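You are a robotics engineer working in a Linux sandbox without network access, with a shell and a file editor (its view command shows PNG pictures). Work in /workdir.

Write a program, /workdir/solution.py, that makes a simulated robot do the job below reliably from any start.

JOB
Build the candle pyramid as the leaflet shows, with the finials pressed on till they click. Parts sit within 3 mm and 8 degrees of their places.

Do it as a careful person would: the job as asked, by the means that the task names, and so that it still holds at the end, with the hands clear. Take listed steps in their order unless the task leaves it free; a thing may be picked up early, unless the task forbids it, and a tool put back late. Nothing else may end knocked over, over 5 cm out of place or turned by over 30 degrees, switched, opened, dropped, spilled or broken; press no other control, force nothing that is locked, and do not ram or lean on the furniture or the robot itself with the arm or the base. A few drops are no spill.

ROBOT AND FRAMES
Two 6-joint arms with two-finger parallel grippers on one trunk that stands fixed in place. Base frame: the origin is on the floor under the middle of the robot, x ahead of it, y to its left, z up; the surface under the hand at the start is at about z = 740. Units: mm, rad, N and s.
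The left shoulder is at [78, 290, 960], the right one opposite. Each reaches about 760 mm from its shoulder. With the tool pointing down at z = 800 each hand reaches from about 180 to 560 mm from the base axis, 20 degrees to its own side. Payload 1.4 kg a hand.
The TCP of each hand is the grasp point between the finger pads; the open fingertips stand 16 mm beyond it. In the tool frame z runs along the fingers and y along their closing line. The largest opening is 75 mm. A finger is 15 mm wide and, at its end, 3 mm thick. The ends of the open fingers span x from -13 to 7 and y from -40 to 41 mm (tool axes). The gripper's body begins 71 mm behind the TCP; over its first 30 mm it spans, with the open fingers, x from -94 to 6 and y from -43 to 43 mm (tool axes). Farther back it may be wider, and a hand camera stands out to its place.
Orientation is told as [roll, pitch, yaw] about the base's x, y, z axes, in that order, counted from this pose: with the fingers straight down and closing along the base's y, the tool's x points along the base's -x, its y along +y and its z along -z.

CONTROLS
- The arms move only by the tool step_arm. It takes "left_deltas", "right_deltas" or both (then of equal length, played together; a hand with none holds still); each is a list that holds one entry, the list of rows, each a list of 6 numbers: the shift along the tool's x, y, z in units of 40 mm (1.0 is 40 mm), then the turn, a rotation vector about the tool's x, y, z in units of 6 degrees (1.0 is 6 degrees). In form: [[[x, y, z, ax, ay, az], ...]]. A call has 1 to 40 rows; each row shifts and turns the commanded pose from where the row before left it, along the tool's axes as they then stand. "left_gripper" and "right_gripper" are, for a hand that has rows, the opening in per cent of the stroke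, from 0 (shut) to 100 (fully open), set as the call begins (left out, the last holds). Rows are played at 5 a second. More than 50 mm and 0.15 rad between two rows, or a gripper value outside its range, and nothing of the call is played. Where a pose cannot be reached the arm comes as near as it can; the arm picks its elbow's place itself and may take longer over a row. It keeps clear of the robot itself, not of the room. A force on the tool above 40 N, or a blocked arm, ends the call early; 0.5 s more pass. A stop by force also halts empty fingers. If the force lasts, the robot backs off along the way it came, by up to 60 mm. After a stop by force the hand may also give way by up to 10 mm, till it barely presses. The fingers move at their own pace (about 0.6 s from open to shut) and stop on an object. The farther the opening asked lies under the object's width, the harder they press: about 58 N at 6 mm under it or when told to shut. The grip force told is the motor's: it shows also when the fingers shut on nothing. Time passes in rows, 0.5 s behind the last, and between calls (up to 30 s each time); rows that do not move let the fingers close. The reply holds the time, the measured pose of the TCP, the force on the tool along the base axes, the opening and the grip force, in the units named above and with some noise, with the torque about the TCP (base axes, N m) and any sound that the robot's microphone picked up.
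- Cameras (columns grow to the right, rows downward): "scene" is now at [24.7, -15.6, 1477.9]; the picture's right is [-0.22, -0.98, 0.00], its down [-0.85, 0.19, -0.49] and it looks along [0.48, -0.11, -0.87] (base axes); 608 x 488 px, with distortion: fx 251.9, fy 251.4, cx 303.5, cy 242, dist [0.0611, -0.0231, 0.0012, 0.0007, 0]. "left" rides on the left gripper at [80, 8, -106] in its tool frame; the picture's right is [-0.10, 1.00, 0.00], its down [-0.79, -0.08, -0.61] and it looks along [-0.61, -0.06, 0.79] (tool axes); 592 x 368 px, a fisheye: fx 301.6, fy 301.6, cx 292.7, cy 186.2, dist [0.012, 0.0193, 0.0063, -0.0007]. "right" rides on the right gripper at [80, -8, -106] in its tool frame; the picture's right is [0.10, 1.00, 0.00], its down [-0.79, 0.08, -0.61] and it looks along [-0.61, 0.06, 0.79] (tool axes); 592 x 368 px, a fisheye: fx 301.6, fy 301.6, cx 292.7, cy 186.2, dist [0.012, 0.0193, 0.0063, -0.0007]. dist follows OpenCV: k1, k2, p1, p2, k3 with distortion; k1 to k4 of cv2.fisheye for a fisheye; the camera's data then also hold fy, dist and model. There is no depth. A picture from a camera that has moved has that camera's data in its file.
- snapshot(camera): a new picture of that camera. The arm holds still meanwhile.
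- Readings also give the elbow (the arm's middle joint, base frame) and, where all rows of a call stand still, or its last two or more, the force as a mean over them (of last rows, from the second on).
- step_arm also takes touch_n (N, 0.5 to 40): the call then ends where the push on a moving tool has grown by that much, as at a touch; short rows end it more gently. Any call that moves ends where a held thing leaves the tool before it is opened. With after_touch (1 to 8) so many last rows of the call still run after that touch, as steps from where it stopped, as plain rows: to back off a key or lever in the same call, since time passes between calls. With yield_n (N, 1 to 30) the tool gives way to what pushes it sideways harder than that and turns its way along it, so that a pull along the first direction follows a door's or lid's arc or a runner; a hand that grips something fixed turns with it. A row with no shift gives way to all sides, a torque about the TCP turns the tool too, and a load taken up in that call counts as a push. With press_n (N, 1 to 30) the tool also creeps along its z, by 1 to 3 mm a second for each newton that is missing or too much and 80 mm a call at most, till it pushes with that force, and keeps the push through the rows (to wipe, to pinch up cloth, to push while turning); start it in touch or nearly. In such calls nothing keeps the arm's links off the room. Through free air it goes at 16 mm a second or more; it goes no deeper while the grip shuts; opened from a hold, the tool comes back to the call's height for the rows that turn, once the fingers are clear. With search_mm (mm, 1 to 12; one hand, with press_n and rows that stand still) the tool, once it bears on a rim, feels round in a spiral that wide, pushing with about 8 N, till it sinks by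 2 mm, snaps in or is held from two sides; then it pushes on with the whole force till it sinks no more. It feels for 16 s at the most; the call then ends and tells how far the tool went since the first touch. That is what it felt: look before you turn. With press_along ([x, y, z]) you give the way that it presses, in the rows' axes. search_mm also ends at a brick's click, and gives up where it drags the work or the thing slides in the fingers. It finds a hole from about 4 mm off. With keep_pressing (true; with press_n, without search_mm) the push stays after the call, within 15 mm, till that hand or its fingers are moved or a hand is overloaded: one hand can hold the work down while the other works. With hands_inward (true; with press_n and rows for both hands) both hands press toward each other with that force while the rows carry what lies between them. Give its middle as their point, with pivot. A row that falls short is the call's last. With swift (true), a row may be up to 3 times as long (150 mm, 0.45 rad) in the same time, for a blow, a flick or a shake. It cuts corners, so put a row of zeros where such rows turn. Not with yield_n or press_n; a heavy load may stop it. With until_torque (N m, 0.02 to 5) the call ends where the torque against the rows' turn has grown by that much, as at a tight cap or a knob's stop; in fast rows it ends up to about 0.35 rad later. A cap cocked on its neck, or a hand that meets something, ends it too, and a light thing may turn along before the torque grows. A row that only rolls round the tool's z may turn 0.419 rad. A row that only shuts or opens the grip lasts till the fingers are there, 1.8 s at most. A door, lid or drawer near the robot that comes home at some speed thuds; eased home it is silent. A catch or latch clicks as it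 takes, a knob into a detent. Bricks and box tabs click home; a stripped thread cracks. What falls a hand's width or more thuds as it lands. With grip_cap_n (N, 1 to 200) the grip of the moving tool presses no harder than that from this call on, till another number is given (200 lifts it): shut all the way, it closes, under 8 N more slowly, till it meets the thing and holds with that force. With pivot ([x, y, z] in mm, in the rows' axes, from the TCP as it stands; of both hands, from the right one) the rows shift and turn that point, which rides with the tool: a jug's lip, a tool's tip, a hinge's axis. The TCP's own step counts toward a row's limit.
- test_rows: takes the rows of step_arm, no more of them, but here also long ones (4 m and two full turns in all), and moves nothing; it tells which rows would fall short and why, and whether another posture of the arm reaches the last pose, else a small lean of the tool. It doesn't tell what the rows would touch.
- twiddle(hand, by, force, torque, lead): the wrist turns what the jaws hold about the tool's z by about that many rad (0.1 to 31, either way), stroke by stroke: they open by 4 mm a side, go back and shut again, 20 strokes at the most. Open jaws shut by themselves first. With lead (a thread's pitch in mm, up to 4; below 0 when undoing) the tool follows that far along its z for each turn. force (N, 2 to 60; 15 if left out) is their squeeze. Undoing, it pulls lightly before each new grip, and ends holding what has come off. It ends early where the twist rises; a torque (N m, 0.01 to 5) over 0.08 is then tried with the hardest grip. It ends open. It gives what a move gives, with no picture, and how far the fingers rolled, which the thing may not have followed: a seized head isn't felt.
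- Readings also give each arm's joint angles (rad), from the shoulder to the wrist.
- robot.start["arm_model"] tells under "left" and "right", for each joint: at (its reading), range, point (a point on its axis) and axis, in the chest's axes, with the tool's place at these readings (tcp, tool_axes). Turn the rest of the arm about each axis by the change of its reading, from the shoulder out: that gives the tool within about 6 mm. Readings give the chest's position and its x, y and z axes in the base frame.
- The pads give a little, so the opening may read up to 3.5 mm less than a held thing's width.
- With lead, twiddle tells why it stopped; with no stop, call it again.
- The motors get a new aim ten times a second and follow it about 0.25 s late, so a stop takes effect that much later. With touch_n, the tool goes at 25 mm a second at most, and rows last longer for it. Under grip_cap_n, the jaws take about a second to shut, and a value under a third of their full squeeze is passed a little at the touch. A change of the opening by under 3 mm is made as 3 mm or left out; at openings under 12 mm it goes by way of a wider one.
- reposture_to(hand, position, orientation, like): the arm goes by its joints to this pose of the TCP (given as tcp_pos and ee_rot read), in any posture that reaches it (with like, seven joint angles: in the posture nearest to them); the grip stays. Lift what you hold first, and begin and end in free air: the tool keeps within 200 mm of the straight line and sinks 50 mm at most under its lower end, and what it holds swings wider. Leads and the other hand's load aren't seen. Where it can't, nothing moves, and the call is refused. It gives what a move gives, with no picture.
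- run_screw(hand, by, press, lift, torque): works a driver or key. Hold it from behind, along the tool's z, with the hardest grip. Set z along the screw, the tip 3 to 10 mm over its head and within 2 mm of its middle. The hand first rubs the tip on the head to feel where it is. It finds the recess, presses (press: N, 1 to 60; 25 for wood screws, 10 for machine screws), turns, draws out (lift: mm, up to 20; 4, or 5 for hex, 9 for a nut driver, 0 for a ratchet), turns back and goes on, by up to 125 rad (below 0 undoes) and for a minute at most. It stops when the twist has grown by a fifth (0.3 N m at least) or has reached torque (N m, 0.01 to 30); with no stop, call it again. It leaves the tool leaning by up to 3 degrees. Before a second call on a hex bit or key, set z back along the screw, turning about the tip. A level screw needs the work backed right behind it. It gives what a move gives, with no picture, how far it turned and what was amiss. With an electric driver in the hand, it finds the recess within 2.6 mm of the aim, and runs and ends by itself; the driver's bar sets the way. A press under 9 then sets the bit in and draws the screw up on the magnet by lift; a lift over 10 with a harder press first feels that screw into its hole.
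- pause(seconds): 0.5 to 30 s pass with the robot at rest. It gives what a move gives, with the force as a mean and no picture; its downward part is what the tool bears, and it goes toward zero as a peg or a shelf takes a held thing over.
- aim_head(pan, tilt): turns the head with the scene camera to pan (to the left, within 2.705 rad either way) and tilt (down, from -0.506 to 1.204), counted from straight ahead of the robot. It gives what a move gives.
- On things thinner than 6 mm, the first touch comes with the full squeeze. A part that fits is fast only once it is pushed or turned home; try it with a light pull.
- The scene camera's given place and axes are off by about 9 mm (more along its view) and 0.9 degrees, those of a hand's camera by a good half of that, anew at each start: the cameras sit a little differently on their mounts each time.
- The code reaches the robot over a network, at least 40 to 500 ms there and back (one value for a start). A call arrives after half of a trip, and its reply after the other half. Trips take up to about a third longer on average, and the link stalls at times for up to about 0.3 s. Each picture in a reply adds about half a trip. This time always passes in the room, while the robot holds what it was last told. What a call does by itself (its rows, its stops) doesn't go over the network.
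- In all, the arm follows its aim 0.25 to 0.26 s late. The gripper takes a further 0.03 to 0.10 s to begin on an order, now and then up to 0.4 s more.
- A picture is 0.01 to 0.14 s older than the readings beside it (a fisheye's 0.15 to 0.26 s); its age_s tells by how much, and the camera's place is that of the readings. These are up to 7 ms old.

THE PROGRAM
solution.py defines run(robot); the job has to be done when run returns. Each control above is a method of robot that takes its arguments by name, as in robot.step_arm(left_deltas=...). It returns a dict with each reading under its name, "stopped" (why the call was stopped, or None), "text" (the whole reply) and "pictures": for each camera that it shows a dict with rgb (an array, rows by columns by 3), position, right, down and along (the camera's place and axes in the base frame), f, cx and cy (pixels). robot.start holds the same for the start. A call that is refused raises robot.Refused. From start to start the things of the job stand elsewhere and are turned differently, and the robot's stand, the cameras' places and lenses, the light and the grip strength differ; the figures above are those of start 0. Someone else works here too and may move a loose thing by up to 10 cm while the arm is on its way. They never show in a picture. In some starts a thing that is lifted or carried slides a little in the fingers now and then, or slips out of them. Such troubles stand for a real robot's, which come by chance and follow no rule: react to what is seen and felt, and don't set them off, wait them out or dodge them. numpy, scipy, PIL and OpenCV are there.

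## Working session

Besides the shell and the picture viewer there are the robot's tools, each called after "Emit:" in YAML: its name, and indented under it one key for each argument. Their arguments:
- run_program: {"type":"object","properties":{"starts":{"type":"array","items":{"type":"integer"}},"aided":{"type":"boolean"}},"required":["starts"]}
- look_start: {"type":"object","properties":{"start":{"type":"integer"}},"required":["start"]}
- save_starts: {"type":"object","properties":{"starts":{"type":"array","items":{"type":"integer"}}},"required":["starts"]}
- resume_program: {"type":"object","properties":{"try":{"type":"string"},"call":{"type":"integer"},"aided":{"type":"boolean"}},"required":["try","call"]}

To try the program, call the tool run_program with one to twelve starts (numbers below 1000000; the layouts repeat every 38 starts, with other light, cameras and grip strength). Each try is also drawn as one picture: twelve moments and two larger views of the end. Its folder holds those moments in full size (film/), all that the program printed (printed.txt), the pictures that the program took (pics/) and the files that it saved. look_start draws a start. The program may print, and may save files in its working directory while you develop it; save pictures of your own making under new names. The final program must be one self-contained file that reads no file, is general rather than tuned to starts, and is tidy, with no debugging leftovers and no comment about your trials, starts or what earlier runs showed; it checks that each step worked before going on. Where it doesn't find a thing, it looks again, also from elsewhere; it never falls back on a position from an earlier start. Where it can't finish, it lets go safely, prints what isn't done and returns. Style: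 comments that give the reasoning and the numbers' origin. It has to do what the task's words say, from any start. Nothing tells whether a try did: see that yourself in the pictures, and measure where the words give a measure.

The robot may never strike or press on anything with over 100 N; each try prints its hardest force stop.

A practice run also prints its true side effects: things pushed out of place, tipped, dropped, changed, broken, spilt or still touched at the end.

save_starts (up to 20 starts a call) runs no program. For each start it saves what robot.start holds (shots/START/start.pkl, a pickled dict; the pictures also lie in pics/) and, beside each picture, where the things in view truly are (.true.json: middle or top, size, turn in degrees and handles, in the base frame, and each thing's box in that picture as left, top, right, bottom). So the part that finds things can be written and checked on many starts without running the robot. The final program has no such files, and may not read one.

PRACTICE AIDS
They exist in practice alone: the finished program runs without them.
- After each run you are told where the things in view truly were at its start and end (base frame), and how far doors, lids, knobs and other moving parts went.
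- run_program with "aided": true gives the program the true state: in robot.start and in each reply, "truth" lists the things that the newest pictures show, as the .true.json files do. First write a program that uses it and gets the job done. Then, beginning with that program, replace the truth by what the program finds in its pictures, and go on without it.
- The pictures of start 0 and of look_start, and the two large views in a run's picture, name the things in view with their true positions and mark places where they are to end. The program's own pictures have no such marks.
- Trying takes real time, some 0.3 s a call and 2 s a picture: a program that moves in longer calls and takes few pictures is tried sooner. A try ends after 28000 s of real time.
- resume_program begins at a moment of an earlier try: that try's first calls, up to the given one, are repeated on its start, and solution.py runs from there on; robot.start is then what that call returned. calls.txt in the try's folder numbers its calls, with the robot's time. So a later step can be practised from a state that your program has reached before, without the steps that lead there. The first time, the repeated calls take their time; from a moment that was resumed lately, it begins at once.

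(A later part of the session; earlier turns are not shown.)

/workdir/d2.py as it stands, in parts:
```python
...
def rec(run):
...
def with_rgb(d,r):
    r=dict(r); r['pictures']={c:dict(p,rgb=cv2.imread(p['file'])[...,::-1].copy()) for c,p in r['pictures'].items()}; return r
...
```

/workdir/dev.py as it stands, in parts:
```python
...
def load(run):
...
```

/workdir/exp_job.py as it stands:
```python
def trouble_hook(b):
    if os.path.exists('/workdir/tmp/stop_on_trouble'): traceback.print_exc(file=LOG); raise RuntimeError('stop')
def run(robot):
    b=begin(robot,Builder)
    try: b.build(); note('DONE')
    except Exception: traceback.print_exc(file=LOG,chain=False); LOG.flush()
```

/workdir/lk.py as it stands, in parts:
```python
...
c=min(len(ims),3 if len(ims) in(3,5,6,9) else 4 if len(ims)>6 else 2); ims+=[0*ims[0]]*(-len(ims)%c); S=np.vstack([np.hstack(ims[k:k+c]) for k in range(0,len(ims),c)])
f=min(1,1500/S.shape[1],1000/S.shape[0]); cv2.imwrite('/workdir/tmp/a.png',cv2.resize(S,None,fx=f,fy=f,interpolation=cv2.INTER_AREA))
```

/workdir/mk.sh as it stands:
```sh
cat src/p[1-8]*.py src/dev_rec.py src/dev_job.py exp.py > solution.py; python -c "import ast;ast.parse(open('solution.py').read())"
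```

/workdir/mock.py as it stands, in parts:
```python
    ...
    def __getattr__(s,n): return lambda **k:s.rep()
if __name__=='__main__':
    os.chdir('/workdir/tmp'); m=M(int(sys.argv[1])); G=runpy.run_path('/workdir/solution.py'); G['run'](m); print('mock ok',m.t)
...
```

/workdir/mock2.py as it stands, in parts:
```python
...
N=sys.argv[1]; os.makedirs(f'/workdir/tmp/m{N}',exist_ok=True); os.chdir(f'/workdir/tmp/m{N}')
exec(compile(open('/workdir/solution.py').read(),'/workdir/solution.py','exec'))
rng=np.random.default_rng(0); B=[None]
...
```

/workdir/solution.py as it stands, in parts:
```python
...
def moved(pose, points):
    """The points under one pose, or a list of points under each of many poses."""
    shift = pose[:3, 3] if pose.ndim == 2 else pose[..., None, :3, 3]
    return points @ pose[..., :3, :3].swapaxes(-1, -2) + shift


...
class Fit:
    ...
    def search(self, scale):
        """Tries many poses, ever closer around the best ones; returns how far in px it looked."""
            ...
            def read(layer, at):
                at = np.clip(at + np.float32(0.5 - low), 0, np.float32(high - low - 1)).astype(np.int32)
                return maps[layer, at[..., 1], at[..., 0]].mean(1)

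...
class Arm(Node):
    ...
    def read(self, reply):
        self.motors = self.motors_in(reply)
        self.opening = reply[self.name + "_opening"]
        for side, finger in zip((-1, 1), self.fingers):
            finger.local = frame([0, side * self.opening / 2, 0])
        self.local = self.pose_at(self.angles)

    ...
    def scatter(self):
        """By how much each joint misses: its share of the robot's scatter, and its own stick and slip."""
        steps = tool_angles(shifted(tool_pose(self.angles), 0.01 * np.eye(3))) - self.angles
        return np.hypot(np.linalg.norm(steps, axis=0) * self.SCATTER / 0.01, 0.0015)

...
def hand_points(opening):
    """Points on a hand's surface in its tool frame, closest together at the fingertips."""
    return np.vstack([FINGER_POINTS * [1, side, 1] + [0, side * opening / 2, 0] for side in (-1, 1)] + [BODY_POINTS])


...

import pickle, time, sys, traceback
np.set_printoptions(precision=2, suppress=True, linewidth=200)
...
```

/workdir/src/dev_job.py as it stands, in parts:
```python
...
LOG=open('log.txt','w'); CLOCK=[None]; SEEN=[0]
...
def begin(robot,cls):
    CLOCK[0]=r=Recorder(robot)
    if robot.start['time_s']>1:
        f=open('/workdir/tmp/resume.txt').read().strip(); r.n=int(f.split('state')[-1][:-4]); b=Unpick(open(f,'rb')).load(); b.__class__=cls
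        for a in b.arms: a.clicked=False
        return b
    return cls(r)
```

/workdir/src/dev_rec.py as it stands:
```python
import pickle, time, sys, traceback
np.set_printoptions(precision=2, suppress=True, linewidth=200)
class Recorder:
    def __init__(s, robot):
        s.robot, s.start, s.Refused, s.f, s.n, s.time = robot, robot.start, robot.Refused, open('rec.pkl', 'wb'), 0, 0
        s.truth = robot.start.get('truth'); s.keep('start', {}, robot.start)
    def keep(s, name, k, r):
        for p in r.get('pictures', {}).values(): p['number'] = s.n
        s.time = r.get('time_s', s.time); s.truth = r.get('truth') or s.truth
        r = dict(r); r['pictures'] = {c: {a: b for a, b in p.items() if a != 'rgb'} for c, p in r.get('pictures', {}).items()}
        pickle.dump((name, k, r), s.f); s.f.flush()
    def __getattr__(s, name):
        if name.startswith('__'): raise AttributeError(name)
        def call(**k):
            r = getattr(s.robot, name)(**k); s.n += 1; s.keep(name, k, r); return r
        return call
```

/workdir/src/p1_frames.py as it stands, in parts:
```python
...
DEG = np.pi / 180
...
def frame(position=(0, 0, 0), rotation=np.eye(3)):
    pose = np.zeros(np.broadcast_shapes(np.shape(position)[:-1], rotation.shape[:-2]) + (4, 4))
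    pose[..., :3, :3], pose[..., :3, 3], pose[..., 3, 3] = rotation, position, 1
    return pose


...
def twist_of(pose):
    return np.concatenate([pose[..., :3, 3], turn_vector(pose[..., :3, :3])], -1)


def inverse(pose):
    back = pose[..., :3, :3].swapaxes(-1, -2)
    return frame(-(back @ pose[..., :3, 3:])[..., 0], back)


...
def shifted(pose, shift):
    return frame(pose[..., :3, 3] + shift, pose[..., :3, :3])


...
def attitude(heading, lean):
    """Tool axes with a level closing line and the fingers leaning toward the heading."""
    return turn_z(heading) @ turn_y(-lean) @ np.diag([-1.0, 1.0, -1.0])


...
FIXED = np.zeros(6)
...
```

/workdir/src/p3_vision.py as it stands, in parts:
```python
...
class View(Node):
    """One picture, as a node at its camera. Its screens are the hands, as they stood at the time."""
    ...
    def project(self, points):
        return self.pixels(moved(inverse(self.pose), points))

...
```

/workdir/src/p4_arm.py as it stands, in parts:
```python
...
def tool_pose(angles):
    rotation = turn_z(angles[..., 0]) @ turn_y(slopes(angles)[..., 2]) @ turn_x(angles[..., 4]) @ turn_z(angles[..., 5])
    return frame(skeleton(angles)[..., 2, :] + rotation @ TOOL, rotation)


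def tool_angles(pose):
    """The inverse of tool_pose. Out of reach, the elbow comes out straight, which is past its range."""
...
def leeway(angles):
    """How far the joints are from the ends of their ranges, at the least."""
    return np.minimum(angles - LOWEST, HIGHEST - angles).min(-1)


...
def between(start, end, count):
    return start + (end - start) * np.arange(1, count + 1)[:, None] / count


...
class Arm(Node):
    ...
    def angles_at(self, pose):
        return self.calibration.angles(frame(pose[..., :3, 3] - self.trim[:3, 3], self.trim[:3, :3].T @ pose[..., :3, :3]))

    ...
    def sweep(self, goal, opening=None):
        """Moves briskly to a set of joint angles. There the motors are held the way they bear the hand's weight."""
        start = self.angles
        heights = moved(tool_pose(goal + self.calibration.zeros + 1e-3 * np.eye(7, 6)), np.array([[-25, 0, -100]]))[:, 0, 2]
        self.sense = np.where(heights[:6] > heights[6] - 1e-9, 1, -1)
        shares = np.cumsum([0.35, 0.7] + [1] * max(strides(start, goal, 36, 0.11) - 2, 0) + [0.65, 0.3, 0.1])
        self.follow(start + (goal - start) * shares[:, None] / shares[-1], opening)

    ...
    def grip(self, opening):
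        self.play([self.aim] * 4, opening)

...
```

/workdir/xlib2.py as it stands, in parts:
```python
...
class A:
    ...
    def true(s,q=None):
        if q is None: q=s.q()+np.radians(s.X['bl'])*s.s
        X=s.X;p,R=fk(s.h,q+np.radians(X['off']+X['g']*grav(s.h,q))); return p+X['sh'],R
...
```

```bash
cd /workdir && cat lay.py | head -30; ls tmp/survey_*.pkl | tr '\n' ' '; python - <<'EOF'
import json,glob
d=json.load(open(glob.glob('/workdir/shots/16/pics/*scene.true.json')[0]))
print(type(d)); 
L=d if isinstance(d,list) else list(d.values())[0]
print([ (t.get('name')) for t in L]); print([t for t in L if 'tree' in t['name']][:4])
EOF
```

```text
import json,pickle,numpy as np
for s in range(38):
    d=pickle.load(open(f'shots/{s}/start.pkl','rb'))
    th={}
    for c in ['scene','left','right']:
        for t in json.load(open(f'shots/{s}/pics/000_{c}.true.json'))['things']:
            th[(t['name'],tuple(t['centre']))]=t
    by={}
    for (n,c),t in th.items(): by.setdefault(n,[]).append(t)
    o=f'{s} '
    for n in by:
        if 'candle' in n: continue
        l=by[n]
        if 'pillar' in n: l=[l[0],l[-1]]
        o+=n.split()[-1][:4]+' '+' '.join(f"{t['centre'][0]:.0f},{t['centre'][1]:.0f}"+(f"T{t['tilt']}" if t['tilt'] else '')+(f"/{t['yaw']:.0f}" if 'base' in n else '') for t in l)+' | '
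    print(o)
tmp/survey_0.pkl tmp/survey_1.pkl tmp/survey_11.pkl tmp/survey_13.pkl tmp/survey_16.pkl tmp/survey_18.pkl tmp/survey_2.pkl tmp/survey_22.pkl tmp/survey_25.pkl tmp/survey_28.pkl tmp/survey_3.pkl tmp/survey_31.pkl tmp/survey_35.pkl tmp/survey_5.pkl tmp/survey_7.pkl <class 'dict'>Traceback (most recent call last):
  File "<stdin>", line 5, in <module>
TypeError: 'float' object is not iterable
```

```bash
cd /workdir && python - <<'EOF'
import json,numpy as np
for s in range(38):
    th={}
    for c in ['scene','left','right']:
        for t in json.load(open(f'shots/{s}/pics/000_{c}.true.json'))['things']: th[(t['name'],tuple(t['centre']))]=t
    o=[]
    for (n,c),t in th.items():
        r=min(np.hypot(c[0]-60,c[1]-y) for y in(300,-300))
        if 'base' in n: b=c
        if any(k in n for k in('tree','finial','crown','wheel','turntable','shaft','candle','pillar')) and (c[0]<265 or r>625 or r<215): o.append(f"{n.split()[-1][:4]} {c[0]:.0f},{c[1]:.0f} r{r:.0f}"+(f" T{t['tilt']}" if t['tilt'] else ''))
    if s==0: print(sorted({n for n,c in th}))
    if o: print(s,'base %.0f,%.0f'%b[:2],'|',' | '.join(o))
EOF
```

```text
['cherry crown', 'fan shaft', 'maple pillar', 'maple turntable', 'pyramid base', 'red candle', 'turned tree', 'vane wheel']
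1 base 552,-26 | tree 683,-15 r685
3 base 445,-40 | shaf 258,-184 r229 | cand 244,249 r191 | cand 257,203 r220 | tree 201,-186 r181
4 base 502,44 | tree 255,300 r195 | tree 257,-152 r246 | tree 260,121 r268
5 base 445,110 | shaf 258,-34 r332 | tree 216,63 r284 | tree 206,293 r146 | tree 219,129 r233
6 base 495,-40 | tree 258,55 r315 | tree 630,-22 r634
10 base 445,10 | shaf 258,-134 r258 | tree 203,185 r184 | cand 258,277 r199 | tree 201,-294 r141 | cand 258,229 r210 | cand 258,181 r231
11 base 595,10 | crow 692,-204 r639 | tree 723,39 r713
14 base 486,48 | tree 205,217 r167 | tree 202,14 r319
15 base 553,57 | tree 259,28 r337
16 base 531,-95 | tree 263,-169 r242
17 base 449,-31 | shaf 258,-184 r229 | cand 257,220 r213 | cand 257,172 r235 | tree 205,18 r317 | cand 256,124 r263
18 base 436,-54 | shaf 258,-184 r229 | tree 220,-216 r181
19 base 492,93 | shaf 258,-34 r332 | cand 245,405 r213 | cand 250,357 r198 | cand 255,310 r195
20 base 484,-53 | shaf 258,-184 r229 | tree 204,47 r291 | cand 264,215 r221 | tree 220,-57 r291 | tree 260,-255 r205
22 base 453,124 | shaf 258,-34 r332 | cand 258,377 r212 | tree 208,7 r328 | cand 258,329 r200 | cand 258,281 r199 | tree 220,90 r264
25 base 608,8 | crow 742,-218 r687
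27 base 484,12 | shaf 258,-134 r258 | cand 258,266 r201 | cand 256,218 r212 | tree 208,-12 r324 | cand 254,170 r234
28 base 534,-49 | tree 257,109 r274
29 base 531,54 | tree 255,271 r197
30 base 450,56 | shaf 258,-67 r306 | tree 215,-35 r307 | cand 240,356 r189 | cand 239,308 r179 | tree 262,-215 r219 | cand 239,260 r183 | tree 211,-256 r157
32 base 503,106 | tree 263,79 r300
34 base 472,-2 | shaf 258,-134 r258 | cand 249,293 r189 | cand 251,245 r199 | cand 254,197 r220 | tree 222,-89 r266
35 base 629,-51 | crow 696,-269 r637 | whee 697,184 r647
```

```bash
cd /workdir && ls runs/028_start0 | head -20; tail -32 runs/028_start0/solution.py 2>/dev/null | cut -c1-220; head -c 2500 runs/028_start0/log.txt
```

```text
calls.txt
film
film.png
log.txt
pics
printed.txt
probe.pkl
rec.pkl
solution.py
ALL_SHAPES=[BASE,TURNTABLE,CROWN,WHEEL,PILLAR,CANDLE,TREE,FINIAL,SHAFT,WIDE_RACK,LONG_RACK,LEAFLET,SLEEVE,*FINGERS,PALM,WRIST,CUP]
def checkpoint(b,label=''):
    v,b.views=b.views,[]
    with open('state%d.pkl'%CLOCK[0].n,'wb') as f: Pick(f).dump(b)
    b.views=v; note('CHECKPOINT',label,'t=%.0f'%CLOCK[0].time,'cpu=%.0f'%time.process_time())
def begin(robot,cls):
    CLOCK[0]=r=Recorder(robot)
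    if robot.start['time_s']>1:
        f=open('/workdir/tmp/resume.txt').read().strip(); r.n=int(f.split('state')[-1][:-4]); b=Unpick(open(f,'rb')).load(); b.__class__=cls; return b
    return cls(r)
def run(robot):
    b=begin(robot,Handler); r=b.robot
    try:
        a=b.arms[0]; b.arms[1].sweep(b.arms[1].parked); out=[]
        def rows(P): return (twist_of(inverse(P[:-1])@P[1:])/np.repeat([40,6*DEG],3)).round(6).tolist()
        for y,h,l in ((300,0,0),(300,80,0),(300,0,-25),(100,0,0),(100,-90,10),(100,-130,20),(100,0,-25),(0,-90,20),(0,-150,10),(430,90,20),(300,-80,-20)):
            for z in (760,800,850):
                G=frame([300,y,z],attitude(h*DEG,l*DEG)); P=np.array([tool_pose(q) for q in between(a.aim,a.angles_at(G),2)]+[shifted(G,[-5*k,0,0]-a.calibration.root) for k in range(1,39)])
                try: t=r.test_rows(left_deltas=[rows(np.r_[[tool_pose(a.aim)],P])])['text']
                except Exception as e: t=repr(e)
                out.append((y,h,l,z,t))
        pickle.dump(out,open('probe.pkl','wb'))
        a.sweep(a.angles_at(frame([560,150,1000],attitude(-.3,.8))))
        rng=np.random.default_rng(0); res=[]
        for k in range(96):
            j=(3,0,4,3)[k%4]; n=(1,4,9)[k//4%3]; w=rng.choice([-1,1]); q=a.angles; F=a.leads[:,1]*a.loading(q); hold=q+a.leads[:,0]+F*a.HOLD*a.sense
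            s0=hold.copy(); s0[j]=q[j]+a.leads[j,0]+.7*F[j]*w; s1=s0.copy(); s1[j]+=w*(.3*F[j]+.003)
            a.play([s0,*between(s0,s1,n),s1,hold]); res.append((j,n,w,(a.angles-q)[j]*w*1000,(s1-q)[j]*1000)); a.learn(s1,np.eye(6)[j]*w*a.loading(q))
        res=np.array(res); note(a.scatter()*1000)
        for j in (3,0,4):
            for n in (1,4,9): s=res[(res[:,0]==j)&(res[:,1]==n)]; note(j,n,'mean',s[:,3].mean(),'sd',s[:,3].std(),s[:,3].round(1))
    except Exception: traceback.print_exc(file=LOG); LOG.flush()
 131 [2.04 2.9  4.51 3.   1.79 1.79]
 131 3 1 mean 1.82 sd 1.89 [ 3.4  0.2  5.3  5.   0.3  0.1  1.1 -0.   0.3  1.7  0.9  0.2  0.4  5.   3.5  1.7]
 131 3 4 mean 4.84 sd 2.89 [-0.  11.6  7.2  6.6  4.5  4.3  3.8  5.5  7.1  3.2  6.2  7.3  1.4  5.3  3.5 -0. ]
 131 3 9 mean 5.20 sd 2.05 [1.7 8.7 4.5 2.5 5.  4.3 6.6 4.9 8.6 4.2 6.7 3.4 4.3 5.4 8.5 3.8]
 131 0 1 mean 3.20 sd 1.18 [2.9 1.4 5.2 2.7 4.3 1.9 3.6 3.6]
 131 0 4 mean 3.70 sd 1.15 [5.1 5.6 3.8 2.2 2.9 2.5 3.2 4.3]
 131 0 9 mean 3.66 sd 1.01 [3.3 2.9 3.4 5.3 3.8 3.2 2.3 5.2]
 131 4 1 mean 2.16 sd 1.14 [1.7 1.6 2.  0.4 2.3 4.2 1.5 3.6]
 131 4 4 mean 3.15 sd 1.05 [1.3 2.9 3.3 2.  5.  3.3 3.7 3.7]
 131 4 9 mean 2.52 sd 1.67 [ 3.4  4.  -0.6  2.4  4.6  2.1  3.6  0.5]
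```

```bash
cd /workdir && python - <<'EOF'
import pickle
o=pickle.load(open('runs/028_start0/probe.pkl','rb')); print(o[0][4][:600]); print(o[9][4][-400:])
EOF
cat > exp.py <<'EOF'
def run(robot):
    b=begin(robot,Handler); r=b.robot
    try:
        a=b.arms[0]; b.arms[1].sweep(b.arms[1].parked); out=[]; rng=np.random.default_rng(0)
        def rows(P): return (twist_of(inverse(P[:-1])@P[1:])/np.repeat([40,6*DEG],3)).round(6).tolist()
        for opening,n in ((30,420),(75,60)):
            a.grip(opening); k=0
            while k<n:
                y,z,h,l=rng.uniform(-340,460),rng.choice([rng.uniform(745,800),rng.uniform(745,960)]),rng.uniform(-180,180),rng.uniform(-40,70)
                G=frame([290,y,z],attitude(h*DEG,l*DEG)); L=np.array([shifted(G,[-4*j,0,0]-a.calibration.root) for j in range(1,39)])
                if leeway(tool_angles(L))[[0,22]].min()<0.03: continue
                P=np.r_[[tool_pose(q) for q in between(a.aim,a.angles_at(G),2)],L]; k+=1
                try: t=r.test_rows(left_deltas=[rows(np.r_[[tool_pose(a.aim)],P])])['text']
                except Exception as e: t=repr(e)
                out.append((opening,y,h,l,z,P,t))
        pickle.dump(out,open('probe.pkl','wb'))
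    except Exception: traceback.print_exc(file=LOG); LOG.flush()
EOF
bash mk.sh; cp exp.py tmp/exp_probe2.py; cp exp_job.py exp.py
```

```text
left hand would fall short: row 22, 23, 24, 25, 26, 27, 28, 29, 30, 31, 32, 33, 34, 35, 36, 37, 38, 39, 40 (row 22: the arm would meet the robot's body; short by 6.0 mm and 0.0 rad; no clear posture reaches the last pose from here)
left hand would fall short: row 29, 30, 31, 32, 33, 34, 35, 36, 37, 38, 39, 40 (row 29: the arm would meet the robot's body; short by 6.0 mm and 0.0 rad; no clear posture reaches the last pose from here)
```

Emit:
run_program:
  starts: [0]
  aided: true

```text
start 0: the program ran to its end; ended at 100 s after 483 calls; force stops 0; side effects: none; picture: runs/032_start0/film.png
truly, at the start (base frame, mm): pyramid base middle [585.0, -49.0, 755.0], turned -89.0 degrees; maple turntable middle [421.0, -306.0, 753.0], turned -14.0 degrees; cherry crown middle [585.0, -240.0, 752.0], turned -90.0 degrees; fan shaft middle [358.0, -184.0, 825.0], turned -90.0 degrees; vane wheel middle [608.0, 164.0, 763.0], turned -79.0 degrees; maple pillar middle [388.0, 221.0, 822.0], turned -85.0 degrees; turned tree middle [413.0, 6.0, 767.0], turned -91.0 degrees; red candle middle [334.0, 217.0, 780.0], turned -85.0 degrees; maple pillar middle [392.0, 174.0, 822.0], turned -85.0 degrees; turned tree middle [462.0, 83.0, 767.0], turned -58.0 degrees; red candle middle [338.0, 169.0, 780.0], turned -85.0 degrees; maple pillar middle [396.0, 126.0, 822.0], turned -85.0 degrees; turned tree middle [314.0, -151.0, 767.0], turned 135.0 degrees; red candle middle [342.0, 121.0, 780.0], turned -85.0 degrees; maple pillar middle [400.0, 78.0, 822.0], turned -85.0 degrees; turned tree middle [473.0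, -200.0, 767.0], turned 84.0 degrees
truly, at the end (base frame, mm): pyramid base middle [585.0, -49.0, 755.0], turned -89.0 degrees; maple turntable middle [421.0, -306.0, 753.0], turned -14.0 degrees; cherry crown middle [585.0, -240.0, 752.0], turned -90.0 degrees; fan shaft middle [358.0, -184.0, 825.0], turned -90.0 degrees; vane wheel middle [608.0, 164.0, 763.0], turned -79.0 degrees; maple pillar middle [388.0, 221.0, 822.0], turned -85.0 degrees; turned tree middle [413.0, 6.0, 767.0], turned -91.0 degrees; red candle middle [334.0, 217.0, 780.0], turned -85.0 degrees; maple pillar middle [392.0, 174.0, 822.0], turned -85.0 degrees; turned tree middle [462.0, 83.0, 767.0], turned -58.0 degrees; red candle middle [338.0, 169.0, 780.0], turned -85.0 degrees; maple pillar middle [396.0, 126.0, 822.0], turned -85.0 degrees; turned tree middle [314.0, -151.0, 767.0], turned 135.0 degrees; red candle middle [342.0, 121.0, 780.0], turned -85.0 degrees; maple pillar middle [400.0, 78.0, 822.0], turned -85.0 degrees; turned tree middle [473.0, -200.0, 767.0], turned 84.0 degrees
```

```bash
cd /workdir && bash mk.sh && cat > t11.py <<'EOF'
exec(open('/workdir/solution.py').read().split('import pickle, time')[0])
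import pickle,re,collections
np.set_printoptions(precision=1,suppress=True,linewidth=200)
o=pickle.load(open('runs/032_start0/probe.pkl','rb')); D=[]; C=collections.Counter()
for op,y,h,l,z,P,t in o:
    m=re.search(r'\(row (\d+): ([^;]*); short by ([\d.]+)',t); C[m.group(2) if m else t[:40]]+=1
    if m and 'body' in m.group(2) and int(m.group(1))>3:
        D.append((op,y,h,l,z,shifted(P[int(m.group(1))-1],[60+float(m.group(3)),300,960]),float(m.group(3))))
if __name__=='__main__':
    print(C,len(D),collections.Counter(round(d[-1]) for d in D))
    import matplotlib; matplotlib.use('Agg'); import matplotlib.pyplot as plt
    f,A=plt.subplots(2,3,figsize=(16,9)); R=np.array([d[:5]+(d[5][0,3],) for d in D])
    mx=[]; 
    for d in D:
        p=hand_points(d[0]); p=moved(d[5],p[p[:,0]<20]); mx.append(p[p[:,2]<900,0].min() if (p[:,2]<900).any() else np.nan)
    low=R[:,4]<800
    for ax,x,yv,c,t in zip(A.ravel(),(R[low,2],R[low,3],R[low,1],R[:,2],R[:,1],R[:,4]),(R[low,5],)*3+(mx,)*3,(R[low,3],R[low,2],R[low,2],R[:,3],R[:,3],R[:,2]),('x vs h (lean)','x vs lean (h)','x vs y (h)','minx vs h (lean)','minx vs y (lean)','minx vs z (h)')):
        s=ax.scatter(x,yv,c=c,cmap='jet',s=14); ax.set_title(t); plt.colorbar(s,ax=ax); ax.grid()
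    plt.tight_layout(); plt.savefig('tmp/a.png',dpi=80)
EOF
python t11.py
```

```text
Counter({"the arm would meet the robot's body": 414, 'every row is in reach': 61, 'joint 6 at its end (1 is at the shoulder)': 3, 'the arm would meet the other arm': 2}) 373 Counter({4: 111, 6: 93, 5: 80, 7: 46, 3: 43})Traceback (most recent call last):
  File "/workdir/t11.py", line 11, in <module>
    import matplotlib; matplotlib.use('Agg'); import matplotlib.pyplot as plt
    ^^^^^^^^^^^^^^^^^
ModuleNotFoundError: No module named 'matplotlib'
```

View /workdir/tmp/a.png

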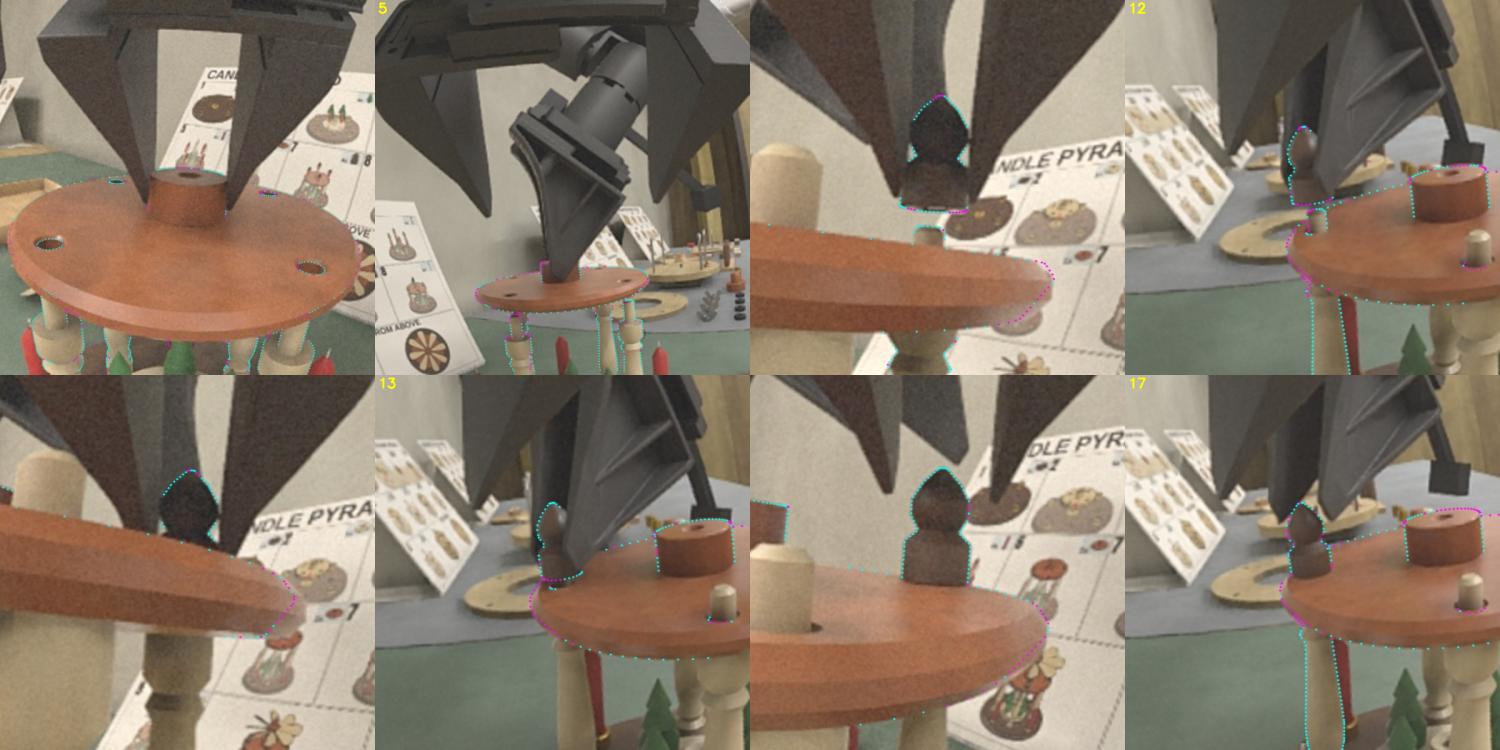

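```bash
cd /workdir && python - <<'EOF'
s=open('t11.py').read().split("if __name__")[0]; open('t11.py','w').write(s); exec(s)
rows=[]
for d in D:
    h=hand_points(d[0]); h=h[h[:,0]<20]; p=moved(d[5],h); dist=np.hypot((p[:,0]-138).clip(0),(p[:,2]-892).clip(0)); k=dist.argmin()
    rows.append((*d[:5],d[5][0,3],dist[k],*h[k],*p[k,1:]))
R=np.array(rows); print(np.histogram(R[:,6],[-1,5,10,15,20,23,26,29,32,35,40,50,60,80,200]))
np.set_printoptions(precision=0)
print('op y h l z x dist hx hy hz py pz')
print(R[np.argsort(-R[:,6])][:66:2].astype(int)); print(R[np.argsort(R[:,6])][:24:2].astype(int))
EOF
```

```text
(array([ 56,  34,  56, 110,  40,  22,  11,   0,   5,   5,   8,   6,  12,   8]), array([ -1,   5,  10,  15,  20,  23,  26,  29,  32,  35,  40,  50,  60,  80, 200]))
op y h l z x dist hx hy hz py pz
[[  30  317   -4   36  955  254  122    6  -24  -14  294  962]
 [  30  315   15    9  760  272   93   19   16 -115  321  871]
 [  30  222   12    8  764  268   91   19   16 -115  230  875]
 [  30  251   39   24  788  286   81    9   48  -90  259  865]
 [  30  429   44   25  762  281   75    9   48  -90  430  839]
 [  75 -156  -34   10  747  265   74    8  -62  -70 -196  814]
 [  30 -130   26   -3  749  237   72    9   48  -61  -89  810]
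 [  30  225  -40   18  754  268   70    9  -48  -90  212  837]
 [  30  299 -135  -28  956  216   63  -93  -18  -49  239  955]
 [  75 -136  -42   31  781  274   61    8  -62  -70 -152  836]
 [  30  146  -46   18  757  258   59    9  -48  -90  140  839]
 [  30 -241  -47   35  772  269   55    9  -48  -90 -230  840]
 [  30  266  116  -20  941  199   53  -17   22    1  270  933]
 [  30  279   -2   18  815  234   49   19   -1 -115  280  918]
 [  30  124  -55   52  921  200   46    6  -24  -14  123  924]
 [  30  394   60   22  895  206   43    6   24  -14  396  906]
 [  75   41  -52   26  793  253   41    8  -62  -70   34  852]
 [  75  352   34   53  888  246   38    8   62  -70  369  923]
 [  30 -167  -48   54  791  273   36  -17  -15 -185  -72  913]
 [  30  384   64   26  943  161   35    6   17   16  393  926]
 [  30  288   66    0  745  218   32    9   48  -61  300  806]
 [  30 -140  -60   16  754  229   32    9  -48  -90 -133  838]
 [  75   75 -134   21  768  255   28  -94  -62  -70   73  867]
 [  30  210  -62   22  761  229   28    9  -48  -90  226  840]
 [  30   88   20  -22  821  183   27    6   17   16  101  809]
 [  30  291  -28  -22  830  184   26    6  -17   16  282  818]
 [  30  -15  -62   42  778  238   26    9  -48  -90   21  838]
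 [  30  -68   14  -36  822  183   26    6   17   16  -55  813]
 [  30  422    1  -29  824  178   25    6   17   16  439  814]
 [  75  155 -102  -14  776  248   25  -94  -62  -70   63  820]
 [  75 -320  -84   59  820  232   25    8  -62  -70 -262  848]
 [  75    5   50  -12  797  208   25    7   60  -47   46  845]
 [  30   31  -10  -22  817  179   25    6  -17   16   16  805]]
[[  75   54   18  -31  749  163    0    6   37   16   85  739]
 [  30  418   96  -38  762  197    0  -97   48  -90  544  773]
 [  30  -66  -66   52  873  178    0    6  -31  -37  -48  890]
 [  30  320  138  -39  905  198    0  -93  -18  -49  402  883]
 [  30 -322  -27   65  783  282    0  -13    0 -200 -241  878]
 [  30  -62 -155   15  811  213    0  -93  -18  -49  -77  884]
 [  30   25 -149    6  831  210    0  -93  -18  -49   -3  890]
 [  30   67 -105  -22  873  180    0  -48  -30  -32   20  885]
 [  30  433  107   18  802  199    0  -97   48  -61  488  891]
 [  30  416  -16   27  757  211    0   19  -16 -131  423  865]
 [  30  178   25  -36  750  158    0    6   15   16  185  742]
 [  30  433  150  -27  866  195    0  -93  -18  -49  500  866]]
```

```bash
cd /workdir && ls runs/031_start0/film | head -20 | tr '\n' ' '; python - <<'EOF'
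import cv2
im=cv2.imread('/workdir/runs/031_start0/film.png'); print(im.shape); h=im.shape[0]
cv2.imwrite('/workdir/tmp/a.png',cv2.resize(im,None,fx=1400/im.shape[1],fy=1400/im.shape[1],interpolation=cv2.INTER_AREA))
EOF
```

```text
00_1462s.png 01_1540s.png 02_1622s.png 03_1708s.png 04_1799s.png 05_1895s.png 06_2101s.png 07_2212s.png 08_2329s.png 09_2454s.png 10_2583s.png 11_2592s.png (1000, 1280, 3)
```

View /workdir/tmp/a.png

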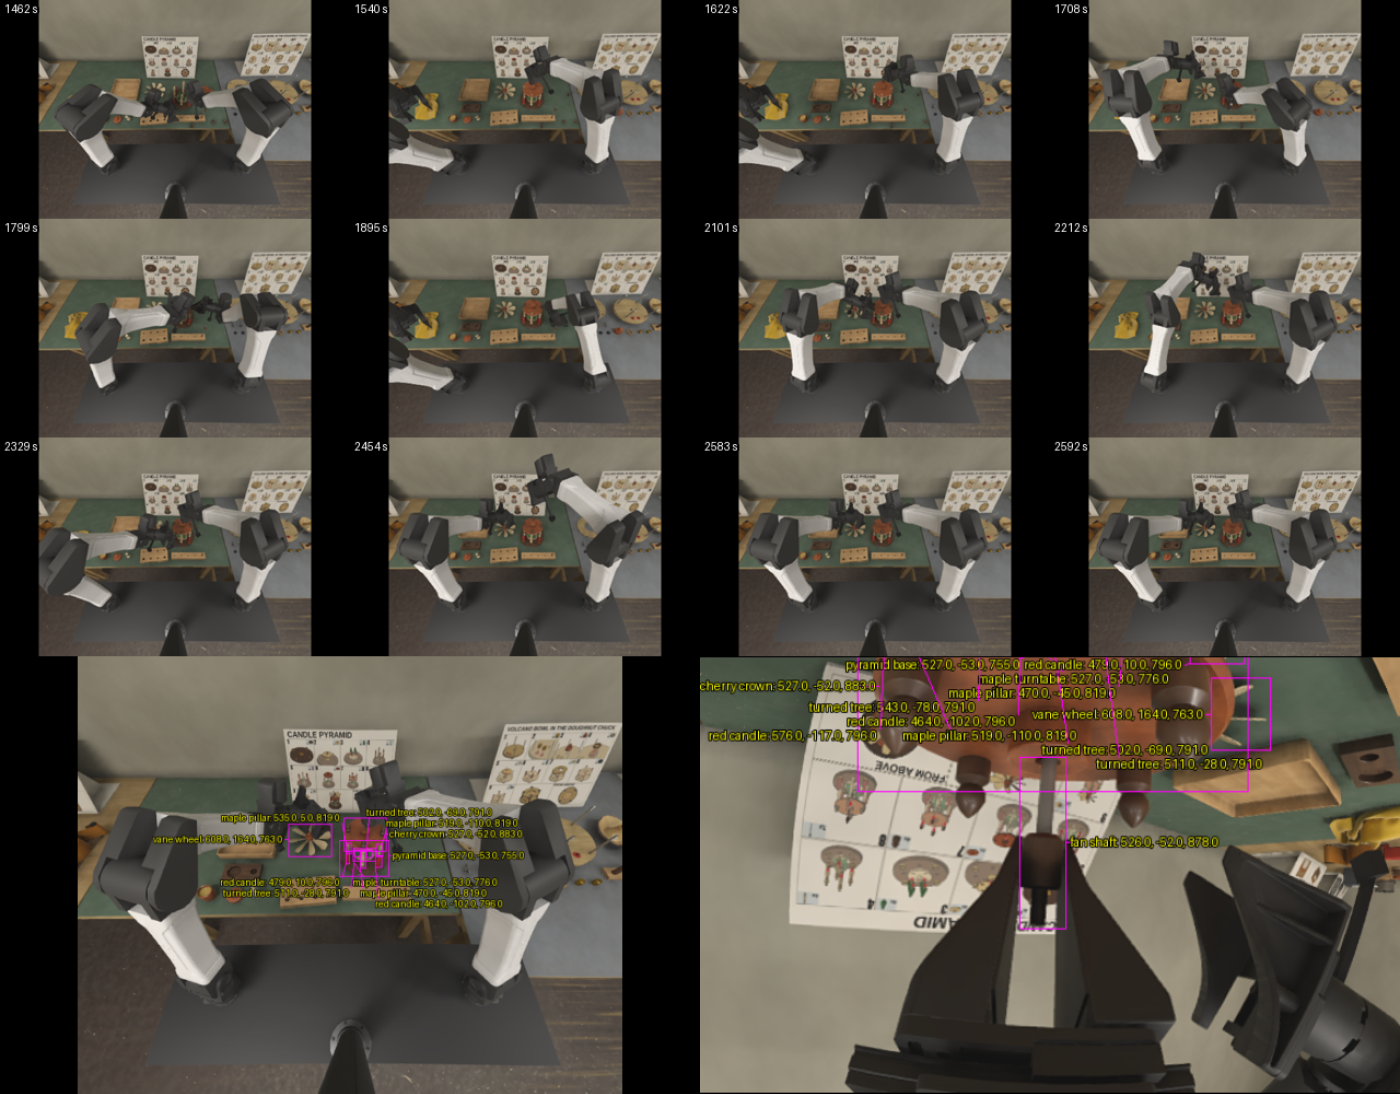

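```bash
cd /workdir && python - <<'EOF'
exec(open('t11.py').read())
H=[hand_points(d[0]) for d in D]; P=np.array([moved(d[5],h) for d,h in zip(D,H)])
def parts(v):
    a,b,z1,z2,r,z3,m=v
    def sd(q): q=np.stack(q,-1); return np.linalg.norm(q.clip(0),axis=-1)+q.max(-1).clip(None,0)
    return sd([P[...,0]-a,np.abs(P[...,1])-b,np.maximum(z1-P[...,2],P[...,2]-z2)])-m, sd([np.hypot(P[...,0]-60,np.abs(P[...,1])-300)-r,np.maximum(P[...,2]-z3,z2-P[...,2])])-m
def res(v): return np.minimum(*parts(v)).min(1)
best=min((least_squares(res,[150,400,z1,z2,50,980,10],loss='cauchy',f_scale=4,diff_step=1e-3) for z1 in(700,780,820) for z2 in(840,865,890)),key=lambda r:r.cost)
print(best.x,np.percentile(best.fun,[0,2,10,25,50,75,90,98,100]))
a,b=parts(best.x); k=np.minimum(a,b).argmin(1)
R=np.array([(*d[:5],d[5][0,3],best.fun[i],*H[i][k[i]],*P[i,k[i]]) for i,d in enumerate(D)]); R=R[np.argsort(R[:,6])].astype(int); print(R[:14]); print(R[-14:])
EOF
```

```text
[ 253.3  512.2  827.3  885.2   88.5 1006.8  -28.4] [-15.   -2.4  -0.5  -0.5  -0.3   0.3   1.4   5.7  25.2]
[[  30  176  -68   49  899  171  -14   60  -16 -131  105  299  938]
 [  30  388    9   17  869  171  -12   94  -21 -110   52  347  945]
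 [  30  299  -34   20  853  184  -10   74  -21 -105   84  342  925]
 [  30  146  100  -37  949  169  -10  -97   48  -90   98  268  962]
 [  30  199  -86   55  925  146   -8    9  -48  -90   92  274  969]
 [  30  125  -73   39  953  155   -5  100  -21 -105   93  257  970]
 [  30  229   11   49  922  166   -4    9   48  -90   83  261  974]
 [  30  385   96   49  884  156   -2    9   48  -90  116  306  935]
 [  30  277   50   16  892  174   -1    9   48  -90  115  281  975]
 [  75  329   12   -2  779  192   -1  100  -21 -131  105  288  915]
 [  30  320  138  -39  905  198   -1  -54   48  -72  100  343  926]
 [  30  354  -13   30  904  171    0    9  -48  -90  107  321  977]
 [  30  339  -55    2  898  161    0    9  -48  -61  114  321  959]
 [  30  394   60   22  895  206    0  100   21 -131  116  280  977]]
[[  30  -19  -40    0  772  194    4  -86  -48  -90  229 -112  861]
 [  30  -13   10  -38  768  159    4    5   -1 -115  225   -2  861]
 [  30  130  -13   -5  777  176    5  -44  -48  -90  215   70  862]
 [  30 -122 -135   -2  777  260    5  -47  -48  -74  190 -123  850]
 [  30  207  -93    0  774  213    5  -97  -48  -74  159  114  850]
 [  75  372  111   -6  913  162    5    8   62  -70  104  348  983]
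 [  30  -53   33   -2  776  188    5  -75   48  -90  227   30  862]
 [  30  327   14  -32  878  148    6   -4  -15   16  146  311  863]
 [  75   55   18  -34  765  168    6    5   -1 -115  225   73  863]
 [  30  177  -30   43  944  253    7  100   21 -131  124  278  971]
 [  75  391  -41    3  910  153    7    8  -62  -70  102  353  980]
 [  75  -18   34  -34  768  185    8    9   48  -90  193   46  847]
 [  30  384   64   26  943  161   14  100   21 -105   84  270  992]
 [  75  279  -34   -7  898  170   25   -4  -37   16  150  246  881]]
```

```bash
cd /workdir && python - <<'EOF'
exec(open('t11.py').read())
H=np.array([hand_points(d[0]) for d in D]); P=np.array([moved(d[5],h) for d,h in zip(D,H)])
away=(np.abs(np.abs(P[...,1])-300)>90)&(np.abs(P[...,1])<400)
for name,sel in (('tips',H[...,2]>-10),('palm',(H[...,2]<-60)&(H[...,2]>-91)),('cam',H[...,0]>70),('motor',(H[...,2]<-135))):
    print(name,[(z,int(P[...,0][sel&away&(abs(P[...,2]-z)<5)].min(initial=999))) for z in range(760,960,10)])
sel=(P[...,2]<860)&(P[...,2]>780)
print([(y,int(P[...,0][sel&(abs(P[...,1]-y)<10)].min(initial=999))) for y in range(-300,600,20)])
EOF
```

```text
tips [(760, 140), (770, 145), (780, 152), (790, 157), (800, 162), (810, 163), (820, 165), (830, 163), (840, 164), (850, 162), (860, 156), (870, 137), (880, 135), (890, 133), (900, 131), (910, 127), (920, 123), (930, 119), (940, 120), (950, 121)]
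palm [(760, 149), (770, 145), (780, 149), (790, 145), (800, 149), (810, 149), (820, 150), (830, 153), (840, 149), (850, 150), (860, 145), (870, 127), (880, 126), (890, 102), (900, 99), (910, 83), (920, 80), (930, 87), (940, 94), (950, 93)]
cam [(760, 121), (770, 139), (780, 133), (790, 145), (800, 143), (810, 144), (820, 146), (830, 147), (840, 144), (850, 145), (860, 12), (870, -5), (880, 0), (890, 10), (900, 35), (910, 23), (920, 12), (930, 9), (940, 7), (950, 20)]
motor [(760, 999), (770, 999), (780, 999), (790, 999), (800, 999), (810, 228), (820, 174), (830, 165), (840, 163), (850, 161), (860, 155), (870, 141), (880, 135), (890, 132), (900, 129), (910, 141), (920, 133), (930, 139), (940, 132), (950, 139)]
[(-300, 157), (-280, 146), (-260, 153), (-240, 139), (-220, 156), (-200, 148), (-180, 145), (-160, 137), (-140, 146), (-120, 13), (-100, 15), (-80, 12), (-60, 144), (-40, 145), (-20, 148), (0, 150), (20, 145), (40, 150), (60, 102), (80, 135), (100, 151), (120, 144), (140, 147), (160, 149), (180, 146), (200, 143), (220, 151), (240, 148), (260, 99), (280, 111), (300, 106), (320, 123), (340, 125), (360, 114), (380, 99), (400, 105), (420, 93), (440, 62), (460, 64), (480, 63), (500, 48), (520, 63), (540, 62), (560, 151), (580, 163)]
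```

```bash
cd /workdir && cat d2.py | cut -c1-200; ls runs/027_start0/pics | head -24 | tr '\n' ' '
```

```text
import os; os.environ['OMP_NUM_THREADS']='1'; os.environ['OPENBLAS_NUM_THREADS']='1'
[os.remove(f) for f in ('/workdir/tmp/a.png',) if os.path.exists(f) and not os.environ.get('KEEP')]
import glob,pickle,time,json,sys
import dev as D
from dev import sheet
note=seen=sounds=lambda *a:None
for f in sorted(glob.glob('/workdir/src/p[1-8]*.py')): exec(compile(open(f).read(),f,'exec'))
def overlay(view,fits,zoom=3,size=None,pad=12):
    px=np.vstack([f.pixels for f in fits]+[np.zeros((0,2))])
    if not len(px): px=np.array([[0,0],view.size])
    lo=np.maximum(px.min(0)-pad,0).astype(int); hi=np.minimum(px.max(0)+pad,view.size).astype(int)
    if size: zoom=size/(hi-lo).max()
    im=(np.clip((view.rgb[lo[1]:hi[1],lo[0]:hi[0]]/255.)**.75*1.15,0,1)*255).astype(np.uint8)
    im=cv2.resize(im,None,fx=zoom,fy=zoom,interpolation=cv2.INTER_CUBIC)
    for f in fits:
        W=getattr(f,'weights',None)
        if W is None or len(W)!=len(f.pixels): W=np.zeros(len(f.pixels))
        for p,w in zip(f.pixels,W):
            cv2.circle(im,tuple(int(v) for v in((p-lo+.5)*zoom-.5)*16),20,(0,255,255) if w>.4 else (255,0,255),-1,cv2.LINE_AA,4)
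    if view.fisheye: im=im[::-1,::-1].copy()
    cv2.putText(im,' '.join('%.2f'%f.quality for f in fits),(2,12),0,.45,(255,255,0))
    return im
KIND={'base':BASE,'turntable':TURNTABLE,'crown':CROWN,'wheel':WHEEL,'pillar':PILLAR,'candle':CANDLE,'tree':TREE,'shaft':SHAFT}
def things_of(truth): return [Thing(KIND[t['name'].split()[-1]],frame(t['centre'][:2]+t['foot_top_z'][:1],turn_z(t['yaw']*DEG)),[1,1,.5,.005,.005,.05]) for t in truth if t['tilt']<5 and t['name'].spli
def views_of(run,calf):
    log,cs=D.load(run); cal=pickle.load(open(f'/workdir/tmp/cal_start{calf}.pkl','rb')); out=[]
    for c in cs:
        if c.h=='scene': continue
        D.set_true(c,cal); arm=Node(frame(*D.true_tool(c.h,c.q,cal[c.h])),[3,3,3,.01,.01,.01])
        v=View(log[c.i][2]['pictures'][c.h],inverse(arm.pose)@frame(c.p,c.R),[0]*6,arm); v.truth=c.truth; v.h=c.h; v.open=c.r[c.h+'_opening']
        v.hand=[Thing(s,frame([0,k*v.open/2,0]),[0]*6,arm) for s,k in zip(FINGERS+[PALM],(-1,1,0))]; out.append(v)
    return out
def rec(run):
    d=glob.glob(f'/workdir/runs/{run}')[0]; f=open(d+'/rec.pkl','rb'); L=[]
    try:
        while 1: L.append(pickle.load(f))
    except (EOFError,pickle.UnpicklingError): pass
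    files=sorted(glob.glob(d+'/pics/*.png'),key=lambda f:int(f.split('/')[-1].split('_')[0])); by={c:iter([f for f in files if f.endswith(c+'.png')]) for c in('left','right','scene')}
    for n,k,r in L:
        for c,p in r['pictures'].items(): p['file']=next(by[c],None)
    return d,L
def with_rgb(d,r):
    r=dict(r); r['pictures']={c:dict(p,rgb=cv2.imread(p['file'])[...,::-1].copy()) for c,p in r['pictures'].items()}; return r
class Replay:
    class Refused(Exception): pass
    def __init__(s,run): s.d,s.L=rec(run); s.n=0; s.start=with_rgb(s.d,s.L[0][2]); s.truth=s.start.get('truth'); s.time=0
    def __getattr__(s,name):
        def call(**k):
            if name=='snapshot' and k['camera']=='scene' and s.n>10 and len(s.L)<70: return with_rgb(s.d,s.L[4][2])
            s.n+=1
            while s.L[s.n][0]!=name: s.n+=1
            r=s.L[s.n][2]
            if name=='step_arm' and s.n+1<len(s.L) and s.L[s.n+1][0]=='pause': r=s.L[s.n+1][2]
            return with_rgb(s.d,r)
        return call
SHAPES={s.name:s for s in list(globals().values()) if isinstance(s,Shape)}
def load_survey(n):
    import mock
    d=pickle.load(open(f'/workdir/tmp/survey_{n}.pkl','rb')); b=globals().get('Builder',Bench)(mock.M(int(n)%38)); b.clutter=d['clutter']; b.bare=d['bare']
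    b.things=[Thing(SHAPES[k],p,STANDING) for k,p in d['things']]
    for a,(c,m) in zip(b.arms,d['cal']): a.calibration=Calibration(a.side,c); a.mount=m; a.drop_trim()
    return b
def relief_image(r,k=0):
    h=r.layers[k][100:950,200:1300]; return cv2.applyColorMap(np.uint8(np.clip(np.sqrt(h.clip(0))*17,0,255)),cv2.COLORMAP_TURBO)[::-1,::-1,::-1].copy()
000_left.json 000_left.png 000_right.json 000_right.png 000_scene.json 000_scene.png 005_scene.json 005_scene.png 008_left.json 008_left.png 010_left.json 010_left.png 013_left.json 013_left.png 015_left.json 015_left.png 018_left.json 018_left.png 020_left.json 020_left.png 023_left.json 023_left.png 025_left.json 025_left.png 
```

```bash
cd /workdir && python - <<'EOF'
from d2 import *
d,L=rec('027_start0'); ims=[]
snaps=[(n,k,r) for n,k,r in L[:60] if n=='snapshot']
for n,k,r in [snaps[i] for i in (0,4,5,13)]:
    r=with_rgb(d,r); p=r['pictures'][k['camera']]
    v=View(p,frame(p['position'],np.transpose([p['right'],p['down'],p['along']])),FIXED); im=(np.clip((v.rgb/255.)**.6,0,1)*255).astype(np.uint8)
    for x,z,c in((138,892,(255,0,0)),(147,845,(0,255,255))):
        for q in v.project(np.array([[x,y,z] for y in range(-400,401,25)],float)): cv2.circle(im,tuple(int(a) for a in q),2,c,-1)
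    ims.append(cv2.resize(im,(700,460)))
cv2.imwrite('tmp/a.png',np.vstack([np.hstack(ims[:2]),np.hstack(ims[2:])])[...,::-1])
EOF
```

```text
(no output)
```

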